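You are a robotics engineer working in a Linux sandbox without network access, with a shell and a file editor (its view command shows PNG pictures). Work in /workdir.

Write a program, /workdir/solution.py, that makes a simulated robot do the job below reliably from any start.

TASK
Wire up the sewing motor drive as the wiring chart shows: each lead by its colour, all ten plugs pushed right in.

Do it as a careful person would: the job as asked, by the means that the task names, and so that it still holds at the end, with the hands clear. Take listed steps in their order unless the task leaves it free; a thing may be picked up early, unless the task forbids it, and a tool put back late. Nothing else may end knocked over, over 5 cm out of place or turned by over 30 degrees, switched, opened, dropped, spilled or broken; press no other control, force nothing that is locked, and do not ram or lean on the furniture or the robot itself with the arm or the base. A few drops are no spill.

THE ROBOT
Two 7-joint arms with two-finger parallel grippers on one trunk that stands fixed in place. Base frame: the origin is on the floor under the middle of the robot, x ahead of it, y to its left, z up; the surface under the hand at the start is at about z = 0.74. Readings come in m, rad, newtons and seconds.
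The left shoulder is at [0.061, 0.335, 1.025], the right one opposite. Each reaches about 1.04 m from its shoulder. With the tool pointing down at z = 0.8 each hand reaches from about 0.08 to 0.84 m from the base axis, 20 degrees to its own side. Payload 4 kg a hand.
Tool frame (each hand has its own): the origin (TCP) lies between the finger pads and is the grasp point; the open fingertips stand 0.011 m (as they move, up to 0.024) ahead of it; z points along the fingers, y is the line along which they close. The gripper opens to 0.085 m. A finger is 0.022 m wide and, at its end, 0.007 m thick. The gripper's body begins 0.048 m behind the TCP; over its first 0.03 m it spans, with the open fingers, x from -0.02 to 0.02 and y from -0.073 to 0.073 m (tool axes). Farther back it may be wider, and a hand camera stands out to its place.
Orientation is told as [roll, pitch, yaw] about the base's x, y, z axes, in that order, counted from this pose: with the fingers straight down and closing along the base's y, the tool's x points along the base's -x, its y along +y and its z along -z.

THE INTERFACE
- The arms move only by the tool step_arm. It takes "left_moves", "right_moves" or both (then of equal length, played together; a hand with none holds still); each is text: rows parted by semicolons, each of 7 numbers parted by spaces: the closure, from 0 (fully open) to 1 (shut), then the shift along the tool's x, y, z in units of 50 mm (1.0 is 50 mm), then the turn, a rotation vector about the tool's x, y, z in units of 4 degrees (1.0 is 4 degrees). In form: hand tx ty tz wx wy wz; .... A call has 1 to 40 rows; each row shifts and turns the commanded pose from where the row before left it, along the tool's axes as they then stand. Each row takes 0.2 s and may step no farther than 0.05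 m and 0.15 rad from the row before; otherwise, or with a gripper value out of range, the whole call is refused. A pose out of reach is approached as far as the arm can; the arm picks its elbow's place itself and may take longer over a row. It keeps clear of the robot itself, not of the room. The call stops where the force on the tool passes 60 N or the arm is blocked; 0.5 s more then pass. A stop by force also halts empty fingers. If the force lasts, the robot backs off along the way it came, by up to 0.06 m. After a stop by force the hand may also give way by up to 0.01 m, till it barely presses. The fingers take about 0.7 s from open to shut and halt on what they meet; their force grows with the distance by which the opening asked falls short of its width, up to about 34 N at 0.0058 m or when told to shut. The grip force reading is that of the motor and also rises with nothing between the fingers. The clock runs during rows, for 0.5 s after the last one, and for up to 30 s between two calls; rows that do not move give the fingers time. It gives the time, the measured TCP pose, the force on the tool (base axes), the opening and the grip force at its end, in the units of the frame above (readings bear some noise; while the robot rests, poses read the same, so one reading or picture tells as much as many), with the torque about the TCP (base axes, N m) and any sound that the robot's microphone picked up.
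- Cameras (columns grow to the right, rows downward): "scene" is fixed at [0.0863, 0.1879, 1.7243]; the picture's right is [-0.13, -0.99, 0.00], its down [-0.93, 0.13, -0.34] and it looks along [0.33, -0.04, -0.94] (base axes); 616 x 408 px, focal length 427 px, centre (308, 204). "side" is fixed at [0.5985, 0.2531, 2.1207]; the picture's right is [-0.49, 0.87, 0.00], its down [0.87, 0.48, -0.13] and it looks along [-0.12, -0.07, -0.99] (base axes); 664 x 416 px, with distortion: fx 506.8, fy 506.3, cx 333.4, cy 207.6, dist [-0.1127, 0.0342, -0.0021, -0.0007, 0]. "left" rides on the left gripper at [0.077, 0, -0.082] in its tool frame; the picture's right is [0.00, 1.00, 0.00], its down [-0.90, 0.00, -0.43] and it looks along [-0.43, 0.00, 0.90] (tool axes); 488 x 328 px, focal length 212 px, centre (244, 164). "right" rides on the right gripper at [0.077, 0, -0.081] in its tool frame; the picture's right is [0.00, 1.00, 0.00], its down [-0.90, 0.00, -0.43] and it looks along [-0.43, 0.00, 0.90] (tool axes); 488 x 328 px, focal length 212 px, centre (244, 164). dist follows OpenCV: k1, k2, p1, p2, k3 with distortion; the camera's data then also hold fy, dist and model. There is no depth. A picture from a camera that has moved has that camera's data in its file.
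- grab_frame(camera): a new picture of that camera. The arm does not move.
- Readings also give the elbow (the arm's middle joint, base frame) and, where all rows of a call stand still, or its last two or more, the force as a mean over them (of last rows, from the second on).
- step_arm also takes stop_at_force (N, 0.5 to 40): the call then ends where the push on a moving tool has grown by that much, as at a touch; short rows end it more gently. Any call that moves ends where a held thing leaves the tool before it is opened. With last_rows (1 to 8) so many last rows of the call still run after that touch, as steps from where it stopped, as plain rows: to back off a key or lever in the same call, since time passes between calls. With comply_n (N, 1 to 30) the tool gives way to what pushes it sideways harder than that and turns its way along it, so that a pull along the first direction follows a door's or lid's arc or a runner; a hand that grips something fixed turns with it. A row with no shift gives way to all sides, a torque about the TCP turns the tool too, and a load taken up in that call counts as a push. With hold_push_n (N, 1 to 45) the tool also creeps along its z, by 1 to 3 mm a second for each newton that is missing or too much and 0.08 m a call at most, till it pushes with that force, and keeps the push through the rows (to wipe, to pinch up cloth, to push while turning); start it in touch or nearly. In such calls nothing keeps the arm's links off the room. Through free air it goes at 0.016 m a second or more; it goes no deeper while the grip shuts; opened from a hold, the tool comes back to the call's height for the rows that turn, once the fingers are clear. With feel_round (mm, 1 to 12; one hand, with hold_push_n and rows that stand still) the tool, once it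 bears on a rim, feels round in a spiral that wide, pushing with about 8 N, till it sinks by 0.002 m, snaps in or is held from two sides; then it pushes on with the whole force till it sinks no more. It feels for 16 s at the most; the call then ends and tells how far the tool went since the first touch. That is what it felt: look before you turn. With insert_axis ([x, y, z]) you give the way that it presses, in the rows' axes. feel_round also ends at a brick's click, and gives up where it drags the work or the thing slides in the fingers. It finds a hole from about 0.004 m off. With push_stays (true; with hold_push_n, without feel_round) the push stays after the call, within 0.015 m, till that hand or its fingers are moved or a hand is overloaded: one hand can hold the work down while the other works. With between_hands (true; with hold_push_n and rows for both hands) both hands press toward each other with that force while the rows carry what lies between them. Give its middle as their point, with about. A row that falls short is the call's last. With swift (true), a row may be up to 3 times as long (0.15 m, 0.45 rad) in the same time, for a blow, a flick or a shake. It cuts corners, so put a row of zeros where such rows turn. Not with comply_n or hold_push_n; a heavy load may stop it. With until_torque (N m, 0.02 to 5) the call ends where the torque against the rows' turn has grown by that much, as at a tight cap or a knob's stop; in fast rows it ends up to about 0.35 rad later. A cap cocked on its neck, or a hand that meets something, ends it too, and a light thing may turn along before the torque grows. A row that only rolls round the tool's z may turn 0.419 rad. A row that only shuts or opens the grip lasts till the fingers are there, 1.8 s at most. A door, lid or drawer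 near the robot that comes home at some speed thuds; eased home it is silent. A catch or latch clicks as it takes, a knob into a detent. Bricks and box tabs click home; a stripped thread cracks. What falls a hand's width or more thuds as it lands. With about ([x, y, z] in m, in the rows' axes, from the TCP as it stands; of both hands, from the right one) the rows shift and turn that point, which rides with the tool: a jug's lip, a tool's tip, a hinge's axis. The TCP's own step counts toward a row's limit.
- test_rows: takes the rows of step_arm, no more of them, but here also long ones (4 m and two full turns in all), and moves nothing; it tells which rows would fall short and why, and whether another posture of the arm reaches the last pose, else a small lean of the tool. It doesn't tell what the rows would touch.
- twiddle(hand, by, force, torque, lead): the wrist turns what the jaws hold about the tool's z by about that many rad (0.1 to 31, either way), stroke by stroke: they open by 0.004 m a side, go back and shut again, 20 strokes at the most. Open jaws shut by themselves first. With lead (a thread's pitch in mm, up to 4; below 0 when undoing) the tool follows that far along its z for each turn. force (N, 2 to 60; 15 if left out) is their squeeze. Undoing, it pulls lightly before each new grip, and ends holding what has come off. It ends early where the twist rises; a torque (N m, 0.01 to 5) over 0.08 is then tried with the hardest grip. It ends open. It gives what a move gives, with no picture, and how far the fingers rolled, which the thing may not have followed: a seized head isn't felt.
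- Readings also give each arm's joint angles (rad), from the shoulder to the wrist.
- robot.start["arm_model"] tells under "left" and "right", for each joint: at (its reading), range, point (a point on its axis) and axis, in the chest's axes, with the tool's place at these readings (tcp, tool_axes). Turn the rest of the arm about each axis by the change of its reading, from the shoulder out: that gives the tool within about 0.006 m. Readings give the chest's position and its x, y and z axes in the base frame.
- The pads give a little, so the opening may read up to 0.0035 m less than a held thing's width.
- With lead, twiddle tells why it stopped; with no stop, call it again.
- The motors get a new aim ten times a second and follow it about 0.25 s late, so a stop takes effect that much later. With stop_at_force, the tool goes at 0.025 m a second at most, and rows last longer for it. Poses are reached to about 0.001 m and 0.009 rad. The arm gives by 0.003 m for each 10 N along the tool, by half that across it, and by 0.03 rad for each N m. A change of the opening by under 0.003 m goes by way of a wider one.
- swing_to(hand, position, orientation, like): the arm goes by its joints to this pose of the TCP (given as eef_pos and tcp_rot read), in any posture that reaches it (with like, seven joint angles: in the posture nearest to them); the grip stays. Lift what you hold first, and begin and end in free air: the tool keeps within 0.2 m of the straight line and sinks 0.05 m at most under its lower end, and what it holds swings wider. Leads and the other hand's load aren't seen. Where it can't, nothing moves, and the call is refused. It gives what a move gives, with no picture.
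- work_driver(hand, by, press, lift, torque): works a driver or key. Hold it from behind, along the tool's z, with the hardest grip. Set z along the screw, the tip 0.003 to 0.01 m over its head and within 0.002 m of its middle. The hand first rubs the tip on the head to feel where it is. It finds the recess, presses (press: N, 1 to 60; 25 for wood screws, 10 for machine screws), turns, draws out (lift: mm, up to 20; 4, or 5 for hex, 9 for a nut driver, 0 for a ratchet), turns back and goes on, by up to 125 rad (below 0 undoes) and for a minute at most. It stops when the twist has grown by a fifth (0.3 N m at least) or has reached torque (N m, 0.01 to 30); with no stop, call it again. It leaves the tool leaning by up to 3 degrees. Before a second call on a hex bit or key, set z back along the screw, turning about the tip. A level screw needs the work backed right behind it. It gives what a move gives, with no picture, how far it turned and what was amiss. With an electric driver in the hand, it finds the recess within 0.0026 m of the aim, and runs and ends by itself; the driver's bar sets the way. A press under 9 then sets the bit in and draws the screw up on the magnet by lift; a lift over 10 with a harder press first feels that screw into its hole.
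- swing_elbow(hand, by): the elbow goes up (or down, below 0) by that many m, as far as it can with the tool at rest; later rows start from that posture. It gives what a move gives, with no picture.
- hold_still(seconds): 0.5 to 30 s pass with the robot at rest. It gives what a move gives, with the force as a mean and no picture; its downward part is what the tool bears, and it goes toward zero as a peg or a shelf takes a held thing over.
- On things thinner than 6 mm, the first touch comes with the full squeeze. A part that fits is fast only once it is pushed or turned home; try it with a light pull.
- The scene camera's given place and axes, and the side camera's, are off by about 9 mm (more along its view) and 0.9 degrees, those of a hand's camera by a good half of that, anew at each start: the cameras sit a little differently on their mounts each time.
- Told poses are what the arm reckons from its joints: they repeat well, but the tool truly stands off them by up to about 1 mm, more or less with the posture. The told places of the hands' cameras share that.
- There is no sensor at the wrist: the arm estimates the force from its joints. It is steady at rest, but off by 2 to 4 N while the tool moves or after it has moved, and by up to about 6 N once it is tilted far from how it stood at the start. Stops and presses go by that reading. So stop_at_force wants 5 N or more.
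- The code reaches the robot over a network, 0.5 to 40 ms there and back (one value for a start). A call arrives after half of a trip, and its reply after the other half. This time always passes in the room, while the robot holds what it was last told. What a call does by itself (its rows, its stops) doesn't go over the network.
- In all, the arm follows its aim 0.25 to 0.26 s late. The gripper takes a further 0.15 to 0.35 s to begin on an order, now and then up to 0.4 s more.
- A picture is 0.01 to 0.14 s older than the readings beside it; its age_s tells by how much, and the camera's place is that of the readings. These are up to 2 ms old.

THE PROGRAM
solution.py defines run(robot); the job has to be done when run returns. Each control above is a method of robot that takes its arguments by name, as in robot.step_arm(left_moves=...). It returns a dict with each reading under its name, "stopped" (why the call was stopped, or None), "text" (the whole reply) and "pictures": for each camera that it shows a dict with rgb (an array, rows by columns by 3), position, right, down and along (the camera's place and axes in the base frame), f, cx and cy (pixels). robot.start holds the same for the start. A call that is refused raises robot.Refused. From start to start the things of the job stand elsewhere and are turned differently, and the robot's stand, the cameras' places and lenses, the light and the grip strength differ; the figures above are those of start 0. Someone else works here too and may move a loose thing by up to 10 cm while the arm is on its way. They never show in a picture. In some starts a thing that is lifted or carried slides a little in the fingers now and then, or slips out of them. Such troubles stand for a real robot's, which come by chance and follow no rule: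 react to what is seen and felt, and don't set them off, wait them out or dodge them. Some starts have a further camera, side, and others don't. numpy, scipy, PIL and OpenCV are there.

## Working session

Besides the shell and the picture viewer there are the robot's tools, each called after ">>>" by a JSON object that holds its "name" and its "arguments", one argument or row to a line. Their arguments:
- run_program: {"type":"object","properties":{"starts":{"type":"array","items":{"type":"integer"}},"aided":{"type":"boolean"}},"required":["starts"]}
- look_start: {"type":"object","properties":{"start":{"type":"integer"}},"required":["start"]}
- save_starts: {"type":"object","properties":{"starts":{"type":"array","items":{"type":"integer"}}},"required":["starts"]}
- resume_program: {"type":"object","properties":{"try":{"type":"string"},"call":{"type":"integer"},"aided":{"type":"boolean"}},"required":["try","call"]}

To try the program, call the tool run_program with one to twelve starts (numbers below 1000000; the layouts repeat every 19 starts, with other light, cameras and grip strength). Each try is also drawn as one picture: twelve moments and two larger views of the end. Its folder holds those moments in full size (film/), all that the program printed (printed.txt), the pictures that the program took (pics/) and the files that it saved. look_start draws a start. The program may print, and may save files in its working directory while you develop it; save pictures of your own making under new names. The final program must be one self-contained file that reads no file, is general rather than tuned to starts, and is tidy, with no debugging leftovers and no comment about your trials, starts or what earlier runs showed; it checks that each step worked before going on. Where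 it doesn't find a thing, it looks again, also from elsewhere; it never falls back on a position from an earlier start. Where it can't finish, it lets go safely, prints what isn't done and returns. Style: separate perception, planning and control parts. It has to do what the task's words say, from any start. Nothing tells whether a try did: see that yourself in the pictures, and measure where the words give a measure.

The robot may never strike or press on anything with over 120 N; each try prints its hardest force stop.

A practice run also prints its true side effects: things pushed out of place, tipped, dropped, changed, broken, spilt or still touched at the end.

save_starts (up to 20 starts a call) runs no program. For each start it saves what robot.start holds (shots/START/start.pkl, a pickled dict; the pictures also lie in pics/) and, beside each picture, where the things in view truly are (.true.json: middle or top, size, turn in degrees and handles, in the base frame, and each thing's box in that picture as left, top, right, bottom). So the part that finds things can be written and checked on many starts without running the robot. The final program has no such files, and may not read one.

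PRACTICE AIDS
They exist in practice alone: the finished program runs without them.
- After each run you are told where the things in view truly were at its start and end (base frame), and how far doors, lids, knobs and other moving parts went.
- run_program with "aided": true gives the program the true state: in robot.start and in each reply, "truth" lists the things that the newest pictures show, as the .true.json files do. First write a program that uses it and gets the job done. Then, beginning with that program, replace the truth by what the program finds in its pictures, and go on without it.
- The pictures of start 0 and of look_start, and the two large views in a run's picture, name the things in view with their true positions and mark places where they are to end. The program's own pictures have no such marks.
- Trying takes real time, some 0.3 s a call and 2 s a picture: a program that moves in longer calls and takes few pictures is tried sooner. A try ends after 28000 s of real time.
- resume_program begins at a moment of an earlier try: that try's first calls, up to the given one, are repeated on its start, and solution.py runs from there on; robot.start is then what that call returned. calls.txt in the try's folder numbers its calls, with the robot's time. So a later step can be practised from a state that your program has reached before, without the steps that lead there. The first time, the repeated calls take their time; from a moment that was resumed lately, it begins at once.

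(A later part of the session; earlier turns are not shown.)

>>> {"name": "run_program", "arguments": {
  "starts": [5000,5001,5002,5003,5004,5005,5006,5007,5008,5009,5010,5011],
  "aided": false
}}

```text
start 5000: the program ran to its end; ended at 547 s after 319 calls; force stops 0; side effects: none; picture: runs/026_start5000/film.png
truly, at the start (base frame, m): black lead middle [0.457, -0.032, 0.742]; black plug middle [0.46, 0.154, 0.746], turned -176.0 degrees; black plug middle [0.454, -0.219, 0.746], turned -174.0 degrees; yellow lead middle [0.393, -0.058, 0.742]; yellow plug middle [0.401, 0.128, 0.746], turned 178.0 degrees; yellow plug middle [0.389, -0.245, 0.746], turned -174.0 degrees; blue lead middle [0.514, 0.099, 0.742]; blue plug middle [0.508, 0.286, 0.746], turned -173.0 degrees; blue plug middle [0.521, -0.088, 0.746], turned -172.0 degrees; red lead middle [0.385, 0.156, 0.742]; red plug middle [0.403, 0.342, 0.746], turned -180.0 degrees; red plug middle [0.369, -0.03, 0.746], turned -180.0 degrees; green lead middle [0.443, 0.089, 0.742]; green plug middle [0.455, 0.277, 0.746], turned -179.0 degrees; green plug middle [0.432, -0.1, 0.746], turned -177.0 degrees; case lid middle [0.55, -0.405, 0.776], turned -180.0 degrees
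truly, at the end (base frame, m): black lead middle [0.449, 0.219, 0.761]; black plug middle [0.542, 0.14, 0.782], turned -93.0 degrees; black plug middle [0.542, 0.293, 0.782], turned 26.0 degrees; yellow lead middle [0.454, 0.009, 0.761]; yellow plug middle [0.542, -0.087, 0.782], turned -108.0 degrees; yellow plug middle [0.542, 0.1, 0.782], turned 78.0 degrees; blue lead middle [0.449, 0.138, 0.759]; blue plug middle [0.542, 0.213, 0.782], turned 151.0 degrees; blue plug middle [0.542, 0.06, 0.782], turned 87.0 degrees; red lead middle [0.453, -0.067, 0.76]; red plug middle [0.542, 0.02, 0.782], turned 132.0 degrees; red plug middle [0.542, -0.159, 0.782], turned 87.0 degrees; green lead middle [0.454, -0.111, 0.759]; green plug middle [0.544, -0.207, 0.782], turned -95.0 degrees; green plug middle [0.544, -0.02, 0.782], turned -21.0 degrees; case lid middle [0.55, -0.405, 0.776], turned -180.0 degrees

start 5001: the program ran to its end; ended at 521 s after 304 calls; force stops 0; side effects: none; picture: runs/026_start5001/film.png
truly, at the start (base frame, m): black lead middle [0.558, -0.04, 0.742]; black plug middle [0.565, 0.147, 0.746], turned -178.0 degrees; black plug middle [0.548, -0.226, 0.746], turned -176.0 degrees; yellow lead middle [0.489, -0.081, 0.745]; yellow plug middle [0.62, 0.031, 0.747], turned 103.0 degrees; yellow plug middle [0.441, -0.251, 0.747], turned 1.0 degrees; blue lead middle [0.606, 0.02, 0.742]; blue plug middle [0.603, 0.207, 0.746], turned -174.0 degrees; blue plug middle [0.609, -0.167, 0.746], turned -172.0 degrees; red lead middle [0.551, 0.133, 0.743]; red plug middle [0.59, 0.312, 0.746], turned -23.0 degrees; red plug middle [0.592, -0.037, 0.747], turned -156.0 degrees; green lead middle [0.53, 0.048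, 0.744]; green plug middle [0.51, 0.234, 0.746], turned 11.0 degrees; green plug middle [0.505, -0.137, 0.746], turned 165.0 degrees; brown darning wool middle [0.432, -0.4, 0.761], turned -90.0 degrees
truly, at the end (base frame, m): black lead middle [0.549, 0.219, 0.76]; black plug middle [0.642, 0.293, 0.782], turned 156.0 degrees; black plug middle [0.642, 0.14, 0.782], turned 83.0 degrees; yellow lead middle [0.553, 0.008, 0.763]; yellow plug middle [0.642, -0.087, 0.782], turned -96.0 degrees; yellow plug middle [0.642, 0.1, 0.782], turned -68.0 degrees; blue lead middle [0.549, 0.139, 0.759]; blue plug middle [0.642, 0.213, 0.782], turned -108.0 degrees; blue plug middle [0.642, 0.06, 0.782], turned 95.0 degrees; red lead middle [0.552, -0.066, 0.761]; red plug middle [0.642, 0.02, 0.782], turned -91.0 degrees; red plug middle [0.642, -0.159, 0.782], turned -92.0 degrees; green lead middle [0.555, -0.11, 0.764]; green plug middle [0.644, -0.207, 0.782], turned 91.0 degrees; green plug middle [0.644, -0.02, 0.782], turned 89.0 degrees; case lid middle [0.65, -0.405, 0.776], turned -180.0 degrees

start 5002: the program ran to its end; ended at 526 s after 295 calls; force stops 0; side effects: none; picture: runs/026_start5002/film.png
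truly, at the start (base frame, m): black lead middle [0.422, 0.042, 0.742]; black plug middle [0.407, 0.227, 0.746], turned -170.0 degrees; black plug middle [0.441, -0.142, 0.746], turned -167.0 degrees; yellow lead middle [0.379, -0.031, 0.742]; yellow plug middle [0.394, 0.155, 0.746], turned -178.0 degrees; yellow plug middle [0.364, -0.217, 0.746], turned -176.0 degrees; blue lead middle [0.443, 0.122, 0.742]; blue plug middle [0.421, 0.307, 0.746], turned -173.0 degrees; blue plug middle [0.465, -0.063, 0.746], turned -173.0 degrees; red lead middle [0.282, 0.091, 0.742]; red plug middle [0.299, 0.277, 0.746], turned -180.0 degrees; red plug middle [0.266, -0.096, 0.746], turned -179.0 degrees; green lead middle [0.361, 0.177, 0.742]; green plug middle [0.36, 0.366, 0.746], turned -173.0 degrees; green plug middle [0.341, -0.01, 0.746], turned 170.0 degrees; case lid middle [0.5, -0.355, 0.776], turned -180.0 degrees
truly, at the end (base frame, m): black lead middle [0.4, 0.27, 0.759]; black plug middle [0.492, 0.19, 0.782], turned -94.0 degrees; black plug middle [0.492, 0.343, 0.782], turned -68.0 degrees; yellow lead middle [0.404, 0.057, 0.759]; yellow plug middle [0.492, -0.037, 0.782], turned -93.0 degrees; yellow plug middle [0.492, 0.15, 0.782], turned 20.0 degrees; blue lead middle [0.4, 0.188, 0.758]; blue plug middle [0.492, 0.263, 0.782], turned -123.0 degrees; blue plug middle [0.492, 0.11, 0.782], turned 54.0 degrees; red lead middle [0.402, -0.017, 0.761]; red plug middle [0.492, 0.07, 0.782], turned 130.0 degrees; red plug middle [0.492, -0.109, 0.782], turned 88.0 degrees; green lead middle [0.404, -0.063, 0.76]; green plug middle [0.494, -0.157, 0.782], turned -93.0 degrees; green plug middle [0.494, 0.03, 0.782], turned -18.0 degrees; case lid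 middle [0.5, -0.355, 0.776], turned -180.0 degrees

start 5003: the program ran to its end; ended at 599 s after 358 calls; force stops 0; side effects: none; picture: runs/026_start5003/film.png
truly, at the start (base frame, m): black lead middle [0.417, -0.005, 0.743]; black plug middle [0.363, 0.173, 0.747], turned -171.0 degrees; black plug middle [0.443, -0.189, 0.746], turned 3.0 degrees; yellow lead middle [0.352, 0.022, 0.742]; yellow plug middle [0.347, 0.209, 0.746], turned -174.0 degrees; yellow plug middle [0.355, -0.164, 0.746], turned -171.0 degrees; blue lead middle [0.471, 0.134, 0.742]; blue plug middle [0.465, 0.321, 0.746], turned -173.0 degrees; blue plug middle [0.478, -0.052, 0.746], turned -172.0 degrees; red lead middle [0.293, 0.175, 0.742]; red plug middle [0.318, 0.36, 0.746], turned 178.0 degrees; red plug middle [0.268, -0.01, 0.746], turned 178.0 degrees; green lead middle [0.398, 0.073, 0.742]; green plug middle [0.408, 0.261, 0.746], turned -177.0 degrees; green plug middle [0.387, -0.115, 0.746], turned -177.0 degrees; case lid middle [0.5, -0.405, 0.776], turned -180.0 degrees
truly, at the end (base frame, m): black lead middle [0.42, 0.19, 0.765]; black plug middle [0.492, 0.293, 0.782], turned 90.0 degrees; black plug middle [0.492, 0.14, 0.782], turned -86.0 degrees; yellow lead middle [0.404, 0.01, 0.761]; yellow plug middle [0.492, 0.1, 0.782], turned -93.0 degrees; yellow plug middle [0.492, -0.087, 0.782], turned -87.0 degrees; blue lead middle [0.401, 0.133, 0.764]; blue plug middle [0.492, 0.06, 0.782], turned 89.0 degrees; blue plug middle [0.492, 0.213, 0.782], turned 94.0 degrees; red lead middle [0.402, -0.067, 0.762]; red plug middle [0.492, 0.02, 0.782], turned 162.0 degrees; red plug middle [0.492, -0.159, 0.782], turned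 95.0 degrees; green lead middle [0.404, -0.111, 0.759]; green plug middle [0.494, -0.207, 0.782], turned -93.0 degrees; green plug middle [0.494, -0.02, 0.782], turned 85.0 degrees; case lid middle [0.5, -0.405, 0.776], turned -180.0 degrees

start 5004: the program ran to its end; ended at 495 s after 294 calls; force stops 0; side effects: none; picture: runs/026_start5004/film.png
truly, at the start (base frame, m): black lead middle [0.537, -0.037, 0.742]; black plug middle [0.528, 0.15, 0.746], turned -178.0 degrees; black plug middle [0.55, -0.223, 0.746], turned -169.0 degrees; yellow lead middle [0.432, -0.001, 0.742]; yellow plug middle [0.436, 0.186, 0.746], turned -177.0 degrees; yellow plug middle [0.427, -0.188, 0.746], turned -176.0 degrees; blue lead middle [0.548, 0.069, 0.742]; blue plug middle [0.529, 0.255, 0.746], turned -168.0 degrees; blue plug middle [0.567, -0.117, 0.746], turned -165.0 degrees; red lead middle [0.373, 0.094, 0.742]; red plug middle [0.375, 0.28, 0.746], turned -175.0 degrees; red plug middle [0.373, -0.093, 0.746], turned -175.0 degrees; green lead middle [0.478, 0.101, 0.742]; green plug middle [0.467, 0.29, 0.746], turned -172.0 degrees; green plug middle [0.489, -0.087, 0.746], turned -170.0 degrees; brown darning wool middle [0.382, -0.4, 0.761], turned -90.0 degrees
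truly, at the end (base frame, m): black lead middle [0.499, 0.219, 0.76]; black plug middle [0.592, 0.14, 0.782], turned -91.0 degrees; black plug middle [0.592, 0.293, 0.782], turned 86.0 degrees; yellow lead middle [0.504, 0.009, 0.76]; yellow plug middle [0.592, -0.087, 0.782], turned -90.0 degrees; yellow plug middle [0.592, 0.1, 0.782], turned -74.0 degrees; blue lead middle [0.5, 0.135, 0.76]; blue plug middle [0.592, 0.213, 0.782], turned 156.0 degrees; blue plug middle [0.592, 0.06, 0.783], turned -107.0 degrees; red lead middle [0.502, -0.067, 0.762]; red plug middle [0.592, 0.02, 0.782], turned 94.0 degrees; red plug middle [0.592, -0.159, 0.782], turned 87.0 degrees; green lead middle [0.504, -0.111, 0.76]; green plug middle [0.594, -0.207, 0.782], turned -94.0 degrees; green plug middle [0.594, -0.02, 0.782], turned 90.0 degrees; case lid middle [0.6, -0.405, 0.776], turned -180.0 degrees

start 5005: the program ran to its end; ended at 563 s after 329 calls; force stops 0; side effects: none; picture: runs/026_start5005/film.png
truly, at the start (base frame, m): black lead middle [0.465, -0.058, 0.742]; black plug middle [0.451, 0.129, 0.746], turned -171.0 degrees; black plug middle [0.478, -0.244, 0.746], turned -169.0 degrees; yellow lead middle [0.412, -0.008, 0.742]; yellow plug middle [0.403, 0.178, 0.746], turned -173.0 degrees; yellow plug middle [0.421, -0.195, 0.746], turned -171.0 degrees; blue lead middle [0.518, 0.103, 0.742]; blue plug middle [0.514, 0.289, 0.746], turned -174.0 degrees; blue plug middle [0.523, -0.084, 0.746], turned -172.0 degrees; red lead middle [0.348, 0.154, 0.742]; red plug middle [0.376, 0.339, 0.746], turned 177.0 degrees; red plug middle [0.32, -0.03, 0.746], turned 177.0 degrees; green lead middle [0.447, 0.091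, 0.742]; green plug middle [0.454, 0.28, 0.746], turned -177.0 degrees; green plug middle [0.44, -0.098, 0.746], turned -176.0 degrees
truly, at the end (base frame, m): black lead middle [0.449, 0.211, 0.764]; black plug middle [0.542, 0.293, 0.783], turned 90.0 degrees; black plug middle [0.542, 0.14, 0.782], turned 90.0 degrees; yellow lead middle [0.454, 0.009, 0.76]; yellow plug middle [0.542, -0.087, 0.782], turned -91.0 degrees; yellow plug middle [0.542, 0.1, 0.782], turned -80.0 degrees; blue lead middle [0.451, 0.132, 0.766]; blue plug middle [0.542, 0.213, 0.782], turned -90.0 degrees; blue plug middle [0.542, 0.06, 0.782], turned -90.0 degrees; red lead middle [0.452, -0.066, 0.762]; red plug middle [0.542, 0.02, 0.782], turned 95.0 degrees; red plug middle [0.542, -0.159, 0.782], turned 88.0 degrees; green lead middle [0.454, -0.112, 0.76]; green plug middle [0.544, -0.207, 0.782], turned -94.0 degrees; green plug middle [0.544, -0.02, 0.782], turned -9.0 degrees; case lid middle [0.55, -0.405, 0.776], turned -180.0 degrees

start 5006: the program ran to its end; ended at 710 s after 435 calls; force stops 0; side effects: none; picture: runs/026_start5006/film.png
truly, at the start (base frame, m): black lead middle [0.525, -0.068, 0.742]; black plug middle [0.528, 0.119, 0.746], turned -176.0 degrees; black plug middle [0.52, -0.254, 0.746], turned -177.0 degrees; yellow lead middle [0.372, -0.032, 0.742]; yellow plug middle [0.321, 0.147, 0.746], turned -159.0 degrees; yellow plug middle [0.424, -0.212, 0.746], turned -157.0 degrees; blue lead middle [0.49, -0.001, 0.744]; blue plug middle [0.488, 0.183, 0.746], turned 3.0 degrees; blue plug middle [0.433, -0.17, 0.747], turned 128.0 degrees; red lead middle [0.382, 0.181, 0.742]; red plug middle [0.392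, 0.368, 0.746], turned -177.0 degrees; red plug middle [0.373, -0.005, 0.746], turned -177.0 degrees; green lead middle [0.472, 0.069, 0.742]; green plug middle [0.46, 0.257, 0.746], turned -172.0 degrees; green plug middle [0.483, -0.12, 0.746], turned -11.0 degrees; case lid middle [0.55, -0.405, 0.776], turned -180.0 degrees
truly, at the end (base frame, m): black lead middle [0.451, 0.235, 0.768]; black plug middle [0.541, 0.293, 0.781], turned 93.0 degrees; black plug middle [0.542, 0.14, 0.782], turned 89.0 degrees; yellow lead middle [0.454, 0.008, 0.76]; yellow plug middle [0.542, 0.1, 0.782], turned 95.0 degrees; yellow plug middle [0.542, -0.087, 0.782], turned 92.0 degrees; blue lead middle [0.451, 0.144, 0.759]; blue plug middle [0.541, 0.213, 0.783], turned -85.0 degrees; blue plug middle [0.542, 0.06, 0.782], turned -82.0 degrees; red lead middle [0.452, -0.069, 0.76]; red plug middle [0.542, -0.159, 0.782], turned -101.0 degrees; red plug middle [0.542, 0.02, 0.782], turned 94.0 degrees; green lead middle [0.454, -0.111, 0.76]; green plug middle [0.544, -0.207, 0.782], turned -85.0 degrees; green plug middle [0.544, -0.02, 0.782], turned 36.0 degrees; case lid middle [0.55, -0.405, 0.776], turned -180.0 degrees

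start 5007: the program ran to its end; ended at 624 s after 366 calls; force stops 0; side effects: none; picture: runs/026_start5007/film.png
truly, at the start (base frame, m): black lead middle [0.496, -0.023, 0.747]; black plug middle [0.385, 0.094, 0.749], turned 174.0 degrees; black plug middle [0.51, -0.199, 0.746], turned 176.0 degrees; yellow lead middle [0.398, -0.054, 0.742]; yellow plug middle [0.391, 0.132, 0.746], turned -78.0 degrees; yellow plug middle [0.401, -0.241, 0.746], turned -173.0 degrees; blue lead middle [0.519, 0.065, 0.743]; blue plug middle [0.53, 0.25, 0.746], turned -18.0 degrees; blue plug middle [0.542, -0.119, 0.747], turned 168.0 degrees; red lead middle [0.378, 0.065, 0.742]; red plug middle [0.382, 0.251, 0.746], turned -174.0 degrees; red plug middle [0.375, -0.122, 0.746], turned -175.0 degrees; green lead middle [0.422, 0.105, 0.742]; green plug middle [0.422, 0.294, 0.746], turned -175.0 degrees; green plug middle [0.423, -0.084, 0.746], turned -173.0 degrees; case lid middle [0.55, -0.405, 0.776], turned -180.0 degrees
truly, at the end (base frame, m): black lead middle [0.449, 0.222, 0.759]; black plug middle [0.542, 0.14, 0.782], turned -94.0 degrees; black plug middle [0.542, 0.293, 0.782], turned 77.0 degrees; yellow lead middle [0.454, 0.009, 0.759]; yellow plug middle [0.542, -0.087, 0.782], turned -93.0 degrees; yellow plug middle [0.542, 0.1, 0.782], turned 85.0 degrees; blue lead middle [0.454, 0.123, 0.763]; blue plug middle [0.542, 0.213, 0.782], turned 89.0 degrees; blue plug middle [0.542, 0.06, 0.782], turned 92.0 degrees; red lead middle [0.453, -0.067, 0.761]; red plug middle [0.541, 0.02, 0.783], turned 78.0 degrees; red plug middle [0.542, -0.159, 0.782], turned 90.0 degrees; green lead middle [0.455, -0.113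, 0.759]; green plug middle [0.544, -0.02, 0.782], turned -91.0 degrees; green plug middle [0.544, -0.207, 0.782], turned 82.0 degrees; case lid middle [0.55, -0.405, 0.776], turned -180.0 degrees

start 5008: the program ran to its end; ended at 518 s after 302 calls; force stops 0; side effects: none; picture: runs/026_start5008/film.png
truly, at the start (base frame, m): black lead middle [0.454, -0.016, 0.747]; black plug middle [0.486, 0.166, 0.746], turned -16.0 degrees; black plug middle [0.463, -0.201, 0.746], turned -172.0 degrees; yellow lead middle [0.318, -0.017, 0.744]; yellow plug middle [0.276, 0.164, 0.746], turned 15.0 degrees; yellow plug middle [0.368, -0.197, 0.746], turned -164.0 degrees; blue lead middle [0.452, 0.083, 0.746]; blue plug middle [0.443, 0.269, 0.746], turned 178.0 degrees; blue plug middle [0.485, -0.1, 0.746], turned 16.0 degrees; red lead middle [0.31, 0.075, 0.742]; red plug middle [0.305, 0.261, 0.746], turned -174.0 degrees; red plug middle [0.314, -0.112, 0.746], turned -170.0 degrees; green lead middle [0.395, 0.122, 0.742]; green plug middle [0.398, 0.312, 0.746], turned -176.0 degrees; green plug middle [0.393, -0.066, 0.746], turned -174.0 degrees; case lid middle [0.5, -0.405, 0.776], turned -180.0 degrees
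truly, at the end (base frame, m): black lead middle [0.398, 0.218, 0.769]; black plug middle [0.492, 0.14, 0.783], turned -91.0 degrees; black plug middle [0.492, 0.293, 0.782], turned -90.0 degrees; yellow lead middle [0.404, 0.006, 0.761]; yellow plug middle [0.492, 0.1, 0.782], turned 91.0 degrees; yellow plug middle [0.492, -0.087, 0.782], turned -88.0 degrees; blue lead middle [0.4, 0.133, 0.764]; blue plug middle [0.492, 0.213, 0.782], turned 89.0 degrees; blue plug middle [0.492, 0.06, 0.781], turned -134.0 degrees; red lead middle [0.403, -0.067, 0.761]; red plug middle [0.492, 0.02, 0.782], turned 90.0 degrees; red plug middle [0.492, -0.159, 0.782], turned 89.0 degrees; green lead middle [0.404, -0.112, 0.761]; green plug middle [0.494, -0.02, 0.782], turned 88.0 degrees; green plug middle [0.494, -0.207, 0.782], turned 91.0 degrees; case lid middle [0.5, -0.405, 0.776], turned -180.0 degrees

start 5009: the program ran to its end; ended at 552 s after 322 calls; force stops 0; side effects: none; picture: runs/026_start5009/film.png
truly, at the start (base frame, m): black lead middle [0.452, 0.07, 0.744]; black plug middle [0.463, 0.255, 0.746], turned -177.0 degrees; black plug middle [0.402, -0.107, 0.747], turned -10.0 degrees; yellow lead middle [0.462, -0.098, 0.743]; yellow plug middle [0.408, 0.081, 0.747], turned -173.0 degrees; yellow plug middle [0.506, -0.279, 0.746], turned 3.0 degrees; blue lead middle [0.501, 0.048, 0.742]; blue plug middle [0.506, 0.234, 0.746], turned -177.0 degrees; blue plug middle [0.495, -0.139, 0.746], turned -175.0 degrees; red lead middle [0.361, 0.195, 0.742]; red plug middle [0.374, 0.381, 0.746], turned -179.0 degrees; red plug middle [0.348, 0.009, 0.746], turned -178.0 degrees; green lead middle [0.407, -0.014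, 0.742]; green plug middle [0.434, 0.173, 0.746], turned 176.0 degrees; green plug middle [0.381, -0.201, 0.746], turned 179.0 degrees; case lid middle [0.55, -0.405, 0.776], turned -180.0 degrees
truly, at the end (base frame, m): black lead middle [0.449, 0.217, 0.761]; black plug middle [0.542, 0.293, 0.782], turned 98.0 degrees; black plug middle [0.542, 0.14, 0.782], turned 97.0 degrees; yellow lead middle [0.454, 0.008, 0.76]; yellow plug middle [0.542, 0.1, 0.782], turned -93.0 degrees; yellow plug middle [0.542, -0.087, 0.782], turned 86.0 degrees; blue lead middle [0.449, 0.139, 0.759]; blue plug middle [0.542, 0.213, 0.782], turned 100.0 degrees; blue plug middle [0.542, 0.06, 0.782], turned 91.0 degrees; red lead middle [0.453, -0.067, 0.761]; red plug middle [0.542, 0.02, 0.782], turned -97.0 degrees; red plug middle [0.542, -0.159, 0.782], turned 81.0 degrees; green lead middle [0.454, -0.112, 0.76]; green plug middle [0.544, -0.207, 0.782], turned -96.0 degrees; green plug middle [0.544, -0.02, 0.782], turned -73.0 degrees; case lid middle [0.55, -0.405, 0.776], turned -180.0 degrees

start 5010: the program ran to its end; ended at 615 s after 360 calls; force stops 0; side effects: none; picture: runs/026_start5010/film.png
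truly, at the start (base frame, m): black lead middle [0.625, 0.024, 0.742]; black plug middle [0.624, 0.211, 0.746], turned -174.0 degrees; black plug middle [0.626, -0.162, 0.746], turned -173.0 degrees; yellow lead middle [0.535, -0.005, 0.742]; yellow plug middle [0.493, 0.177, 0.746], turned -162.0 degrees; yellow plug middle [0.576, -0.187, 0.746], turned -161.0 degrees; blue lead middle [0.6, 0.113, 0.743]; blue plug middle [0.59, 0.3, 0.747], turned 174.0 degrees; blue plug middle [0.608, -0.073, 0.746], turned -10.0 degrees; red lead middle [0.48, 0.016, 0.742]; red plug middle [0.43, 0.196, 0.746], turned -159.0 degrees; red plug middle [0.531, -0.164, 0.746], turned -159.0 degrees; green lead middle [0.581, 0.201, 0.742]; green plug middle [0.613, 0.387, 0.746], turned 176.0 degrees; green plug middle [0.55, 0.014, 0.746], turned 178.0 degrees; brown darning wool middle [0.432, -0.35, 0.761], turned -90.0 degrees
truly, at the end (base frame, m): black lead middle [0.55, 0.263, 0.763]; black plug middle [0.642, 0.343, 0.782], turned 89.0 degrees; black plug middle [0.642, 0.19, 0.782], turned -103.0 degrees; yellow lead middle [0.553, 0.058, 0.76]; yellow plug middle [0.642, 0.15, 0.781], turned -148.0 degrees; yellow plug middle [0.642, -0.037, 0.782], turned 85.0 degrees; blue lead middle [0.552, 0.178, 0.765]; blue plug middle [0.642, 0.263, 0.781], turned 76.0 degrees; blue plug middle [0.642, 0.11, 0.782], turned -95.0 degrees; red lead middle [0.552, -0.016, 0.762]; red plug middle [0.642, 0.07, 0.782], turned 149.0 degrees; red plug middle [0.642, -0.109, 0.782], turned 76.0 degrees; green lead middle [0.554, -0.062, 0.759]; green plug middle [0.644, -0.157, 0.782], turned 99.0 degrees; green plug middle [0.644, 0.03, 0.782], turned 23.0 degrees; case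 lid middle [0.65, -0.355, 0.776], turned -180.0 degrees

start 5011: the program ran to its end; ended at 601 s after 350 calls; force stops 0; side effects: none; picture: runs/026_start5011/film.png
truly, at the start (base frame, m): black lead middle [0.44, -0.077, 0.742]; black plug middle [0.491, 0.102, 0.746], turned 174.0 degrees; black plug middle [0.394, -0.257, 0.746], turned 178.0 degrees; yellow lead middle [0.307, -0.016, 0.742]; yellow plug middle [0.266, 0.166, 0.746], turned -164.0 degrees; yellow plug middle [0.346, -0.199, 0.746], turned -161.0 degrees; blue lead middle [0.457, 0.155, 0.743]; blue plug middle [0.437, 0.341, 0.746], turned 1.0 degrees; blue plug middle [0.492, -0.028, 0.747], turned 177.0 degrees; red lead middle [0.341, 0.139, 0.743]; red plug middle [0.375, 0.323, 0.746], turned -43.0 degrees; red plug middle [0.296, -0.042, 0.747], turned 134.0 degrees; green lead middle [0.385, 0.057, 0.742]; green plug middle [0.4, 0.246, 0.746], turned -180.0 degrees; green plug middle [0.37, -0.131, 0.746], turned -178.0 degrees; case lid middle [0.5, -0.405, 0.776], turned -180.0 degrees
truly, at the end (base frame, m): black lead middle [0.399, 0.217, 0.759]; black plug middle [0.492, 0.14, 0.782], turned -101.0 degrees; black plug middle [0.491, 0.293, 0.781], turned -63.0 degrees; yellow lead middle [0.403, 0.009, 0.762]; yellow plug middle [0.492, -0.087, 0.781], turned -157.0 degrees; yellow plug middle [0.492, 0.1, 0.782], turned 63.0 degrees; blue lead middle [0.401, 0.134, 0.764]; blue plug middle [0.492, 0.06, 0.782], turned 90.0 degrees; blue plug middle [0.492, 0.213, 0.782], turned 91.0 degrees; red lead middle [0.403, -0.067, 0.758]; red plug middle [0.492, 0.02, 0.782], turned -126.0 degrees; red plug middle [0.492, -0.159, 0.781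], turned 85.0 degrees; green lead middle [0.403, -0.115, 0.763]; green plug middle [0.494, -0.02, 0.782], turned 93.0 degrees; green plug middle [0.494, -0.207, 0.782], turned 89.0 degrees; case lid middle [0.5, -0.405, 0.776], turned -180.0 degrees
```

```bash
cd /workdir; cmp solution.py old/final_026.py && echo same; for d in runs/026_*; do echo "$d: $(cat $d/printed.txt | tr '\n' '|')"; done; ls runs/026_start5006 runs/026_start5006/film; ls runs/026_start5006/pics | head -5; head -8 runs/026_start5006/calls.txt | cut -c1-200
```

```text
same
runs/026_start5000: 
runs/026_start5001: 
runs/026_start5002: 
runs/026_start5003: 
runs/026_start5004: 
runs/026_start5005: 
runs/026_start5006: 
runs/026_start5007: 
runs/026_start5008: 
runs/026_start5009: 
runs/026_start5010: 
runs/026_start5011: 
runs/026_start5006:
calls.txt
film
film.png
pics
printed.txt
solution.py

runs/026_start5006/film:
00_0s.png
01_34s.png
02_70s.png
03_93s.png
04_133s.png
05_169s.png
06_236s.png
07_298s.png
08_414s.png
09_509s.png
10_666s.png
11_710s.png
000_left.json
000_left.png
000_right.json
000_right.png
000_scene.json
1 3.8 s step_arm
2 16.5 s swing_to
3 16.5 s grab_frame
4 19.0 s step_arm
5 19.1 s grab_frame
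6 21.6 s step_arm
7 21.6 s grab_frame
8 23.2 s step_arm
```

View /workdir/runs/026_start5006/film.png

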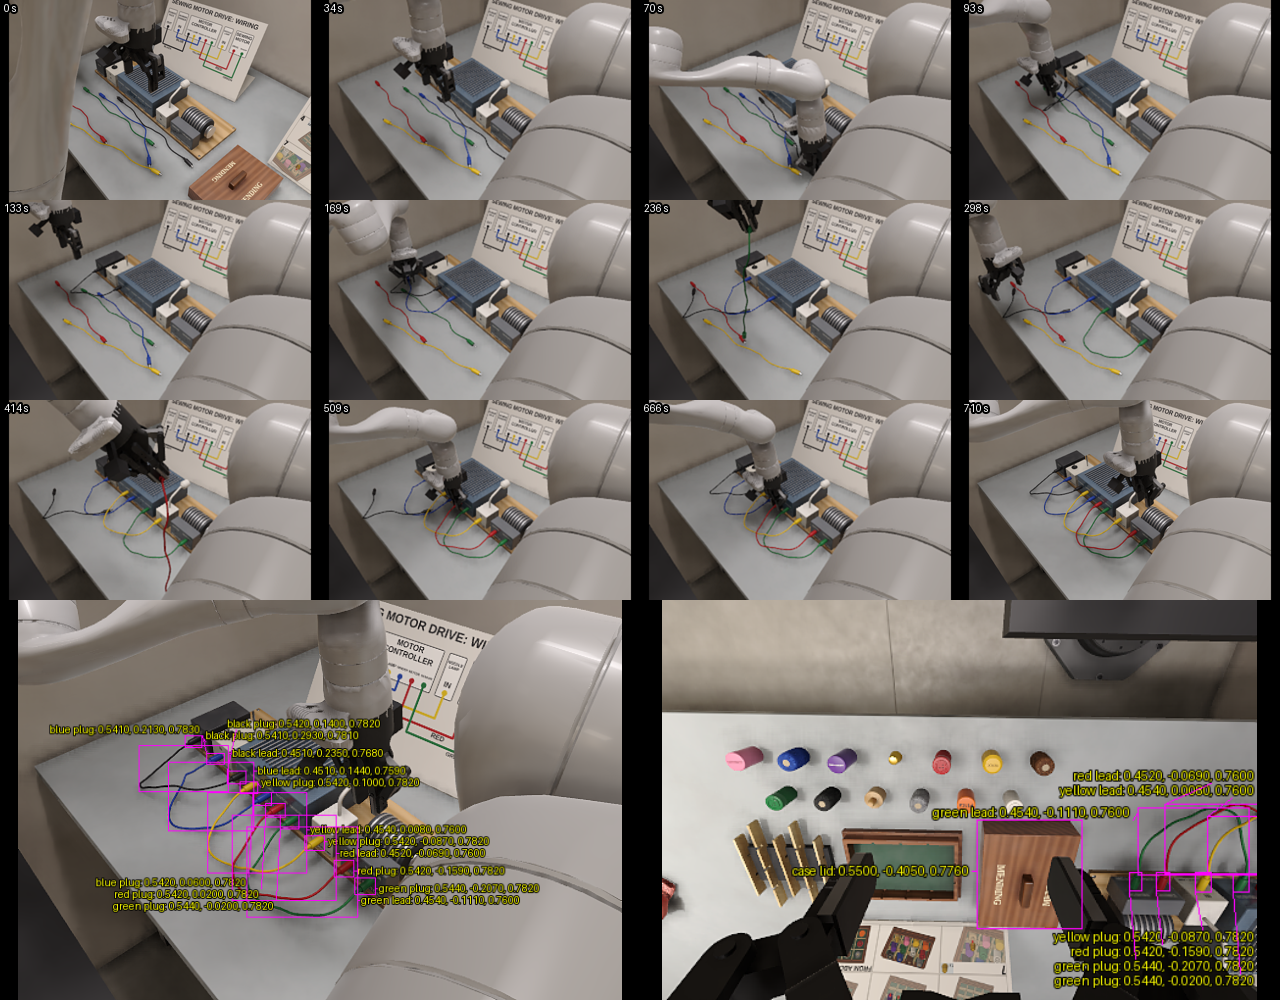

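```bash
cd /workdir && ls runs/026_start5006/pics | sed -n 1,20p | tr '\n' ' '; python3 - <<'E'
import cv2,glob
f=sorted(x for x in glob.glob('/workdir/runs/026_start5006/pics/*_left.png') if '000_' not in x)
im=cv2.imread(f[1])[::-1,::-1]
cv2.imwrite('/workdir/view/a.png',cv2.resize(im,None,fx=2.2,fy=2.2,interpolation=cv2.INTER_CUBIC))
E
```

```text
000_left.json 000_left.png 000_right.json 000_right.png 000_scene.json 000_scene.png 000_side.json 000_side.png 004_left.json 004_left.png 006_left.json 006_left.png 009_left.json 009_left.png 011_left.json 011_left.png 013_left.json 013_left.png 015_left.json 015_left.png 
```

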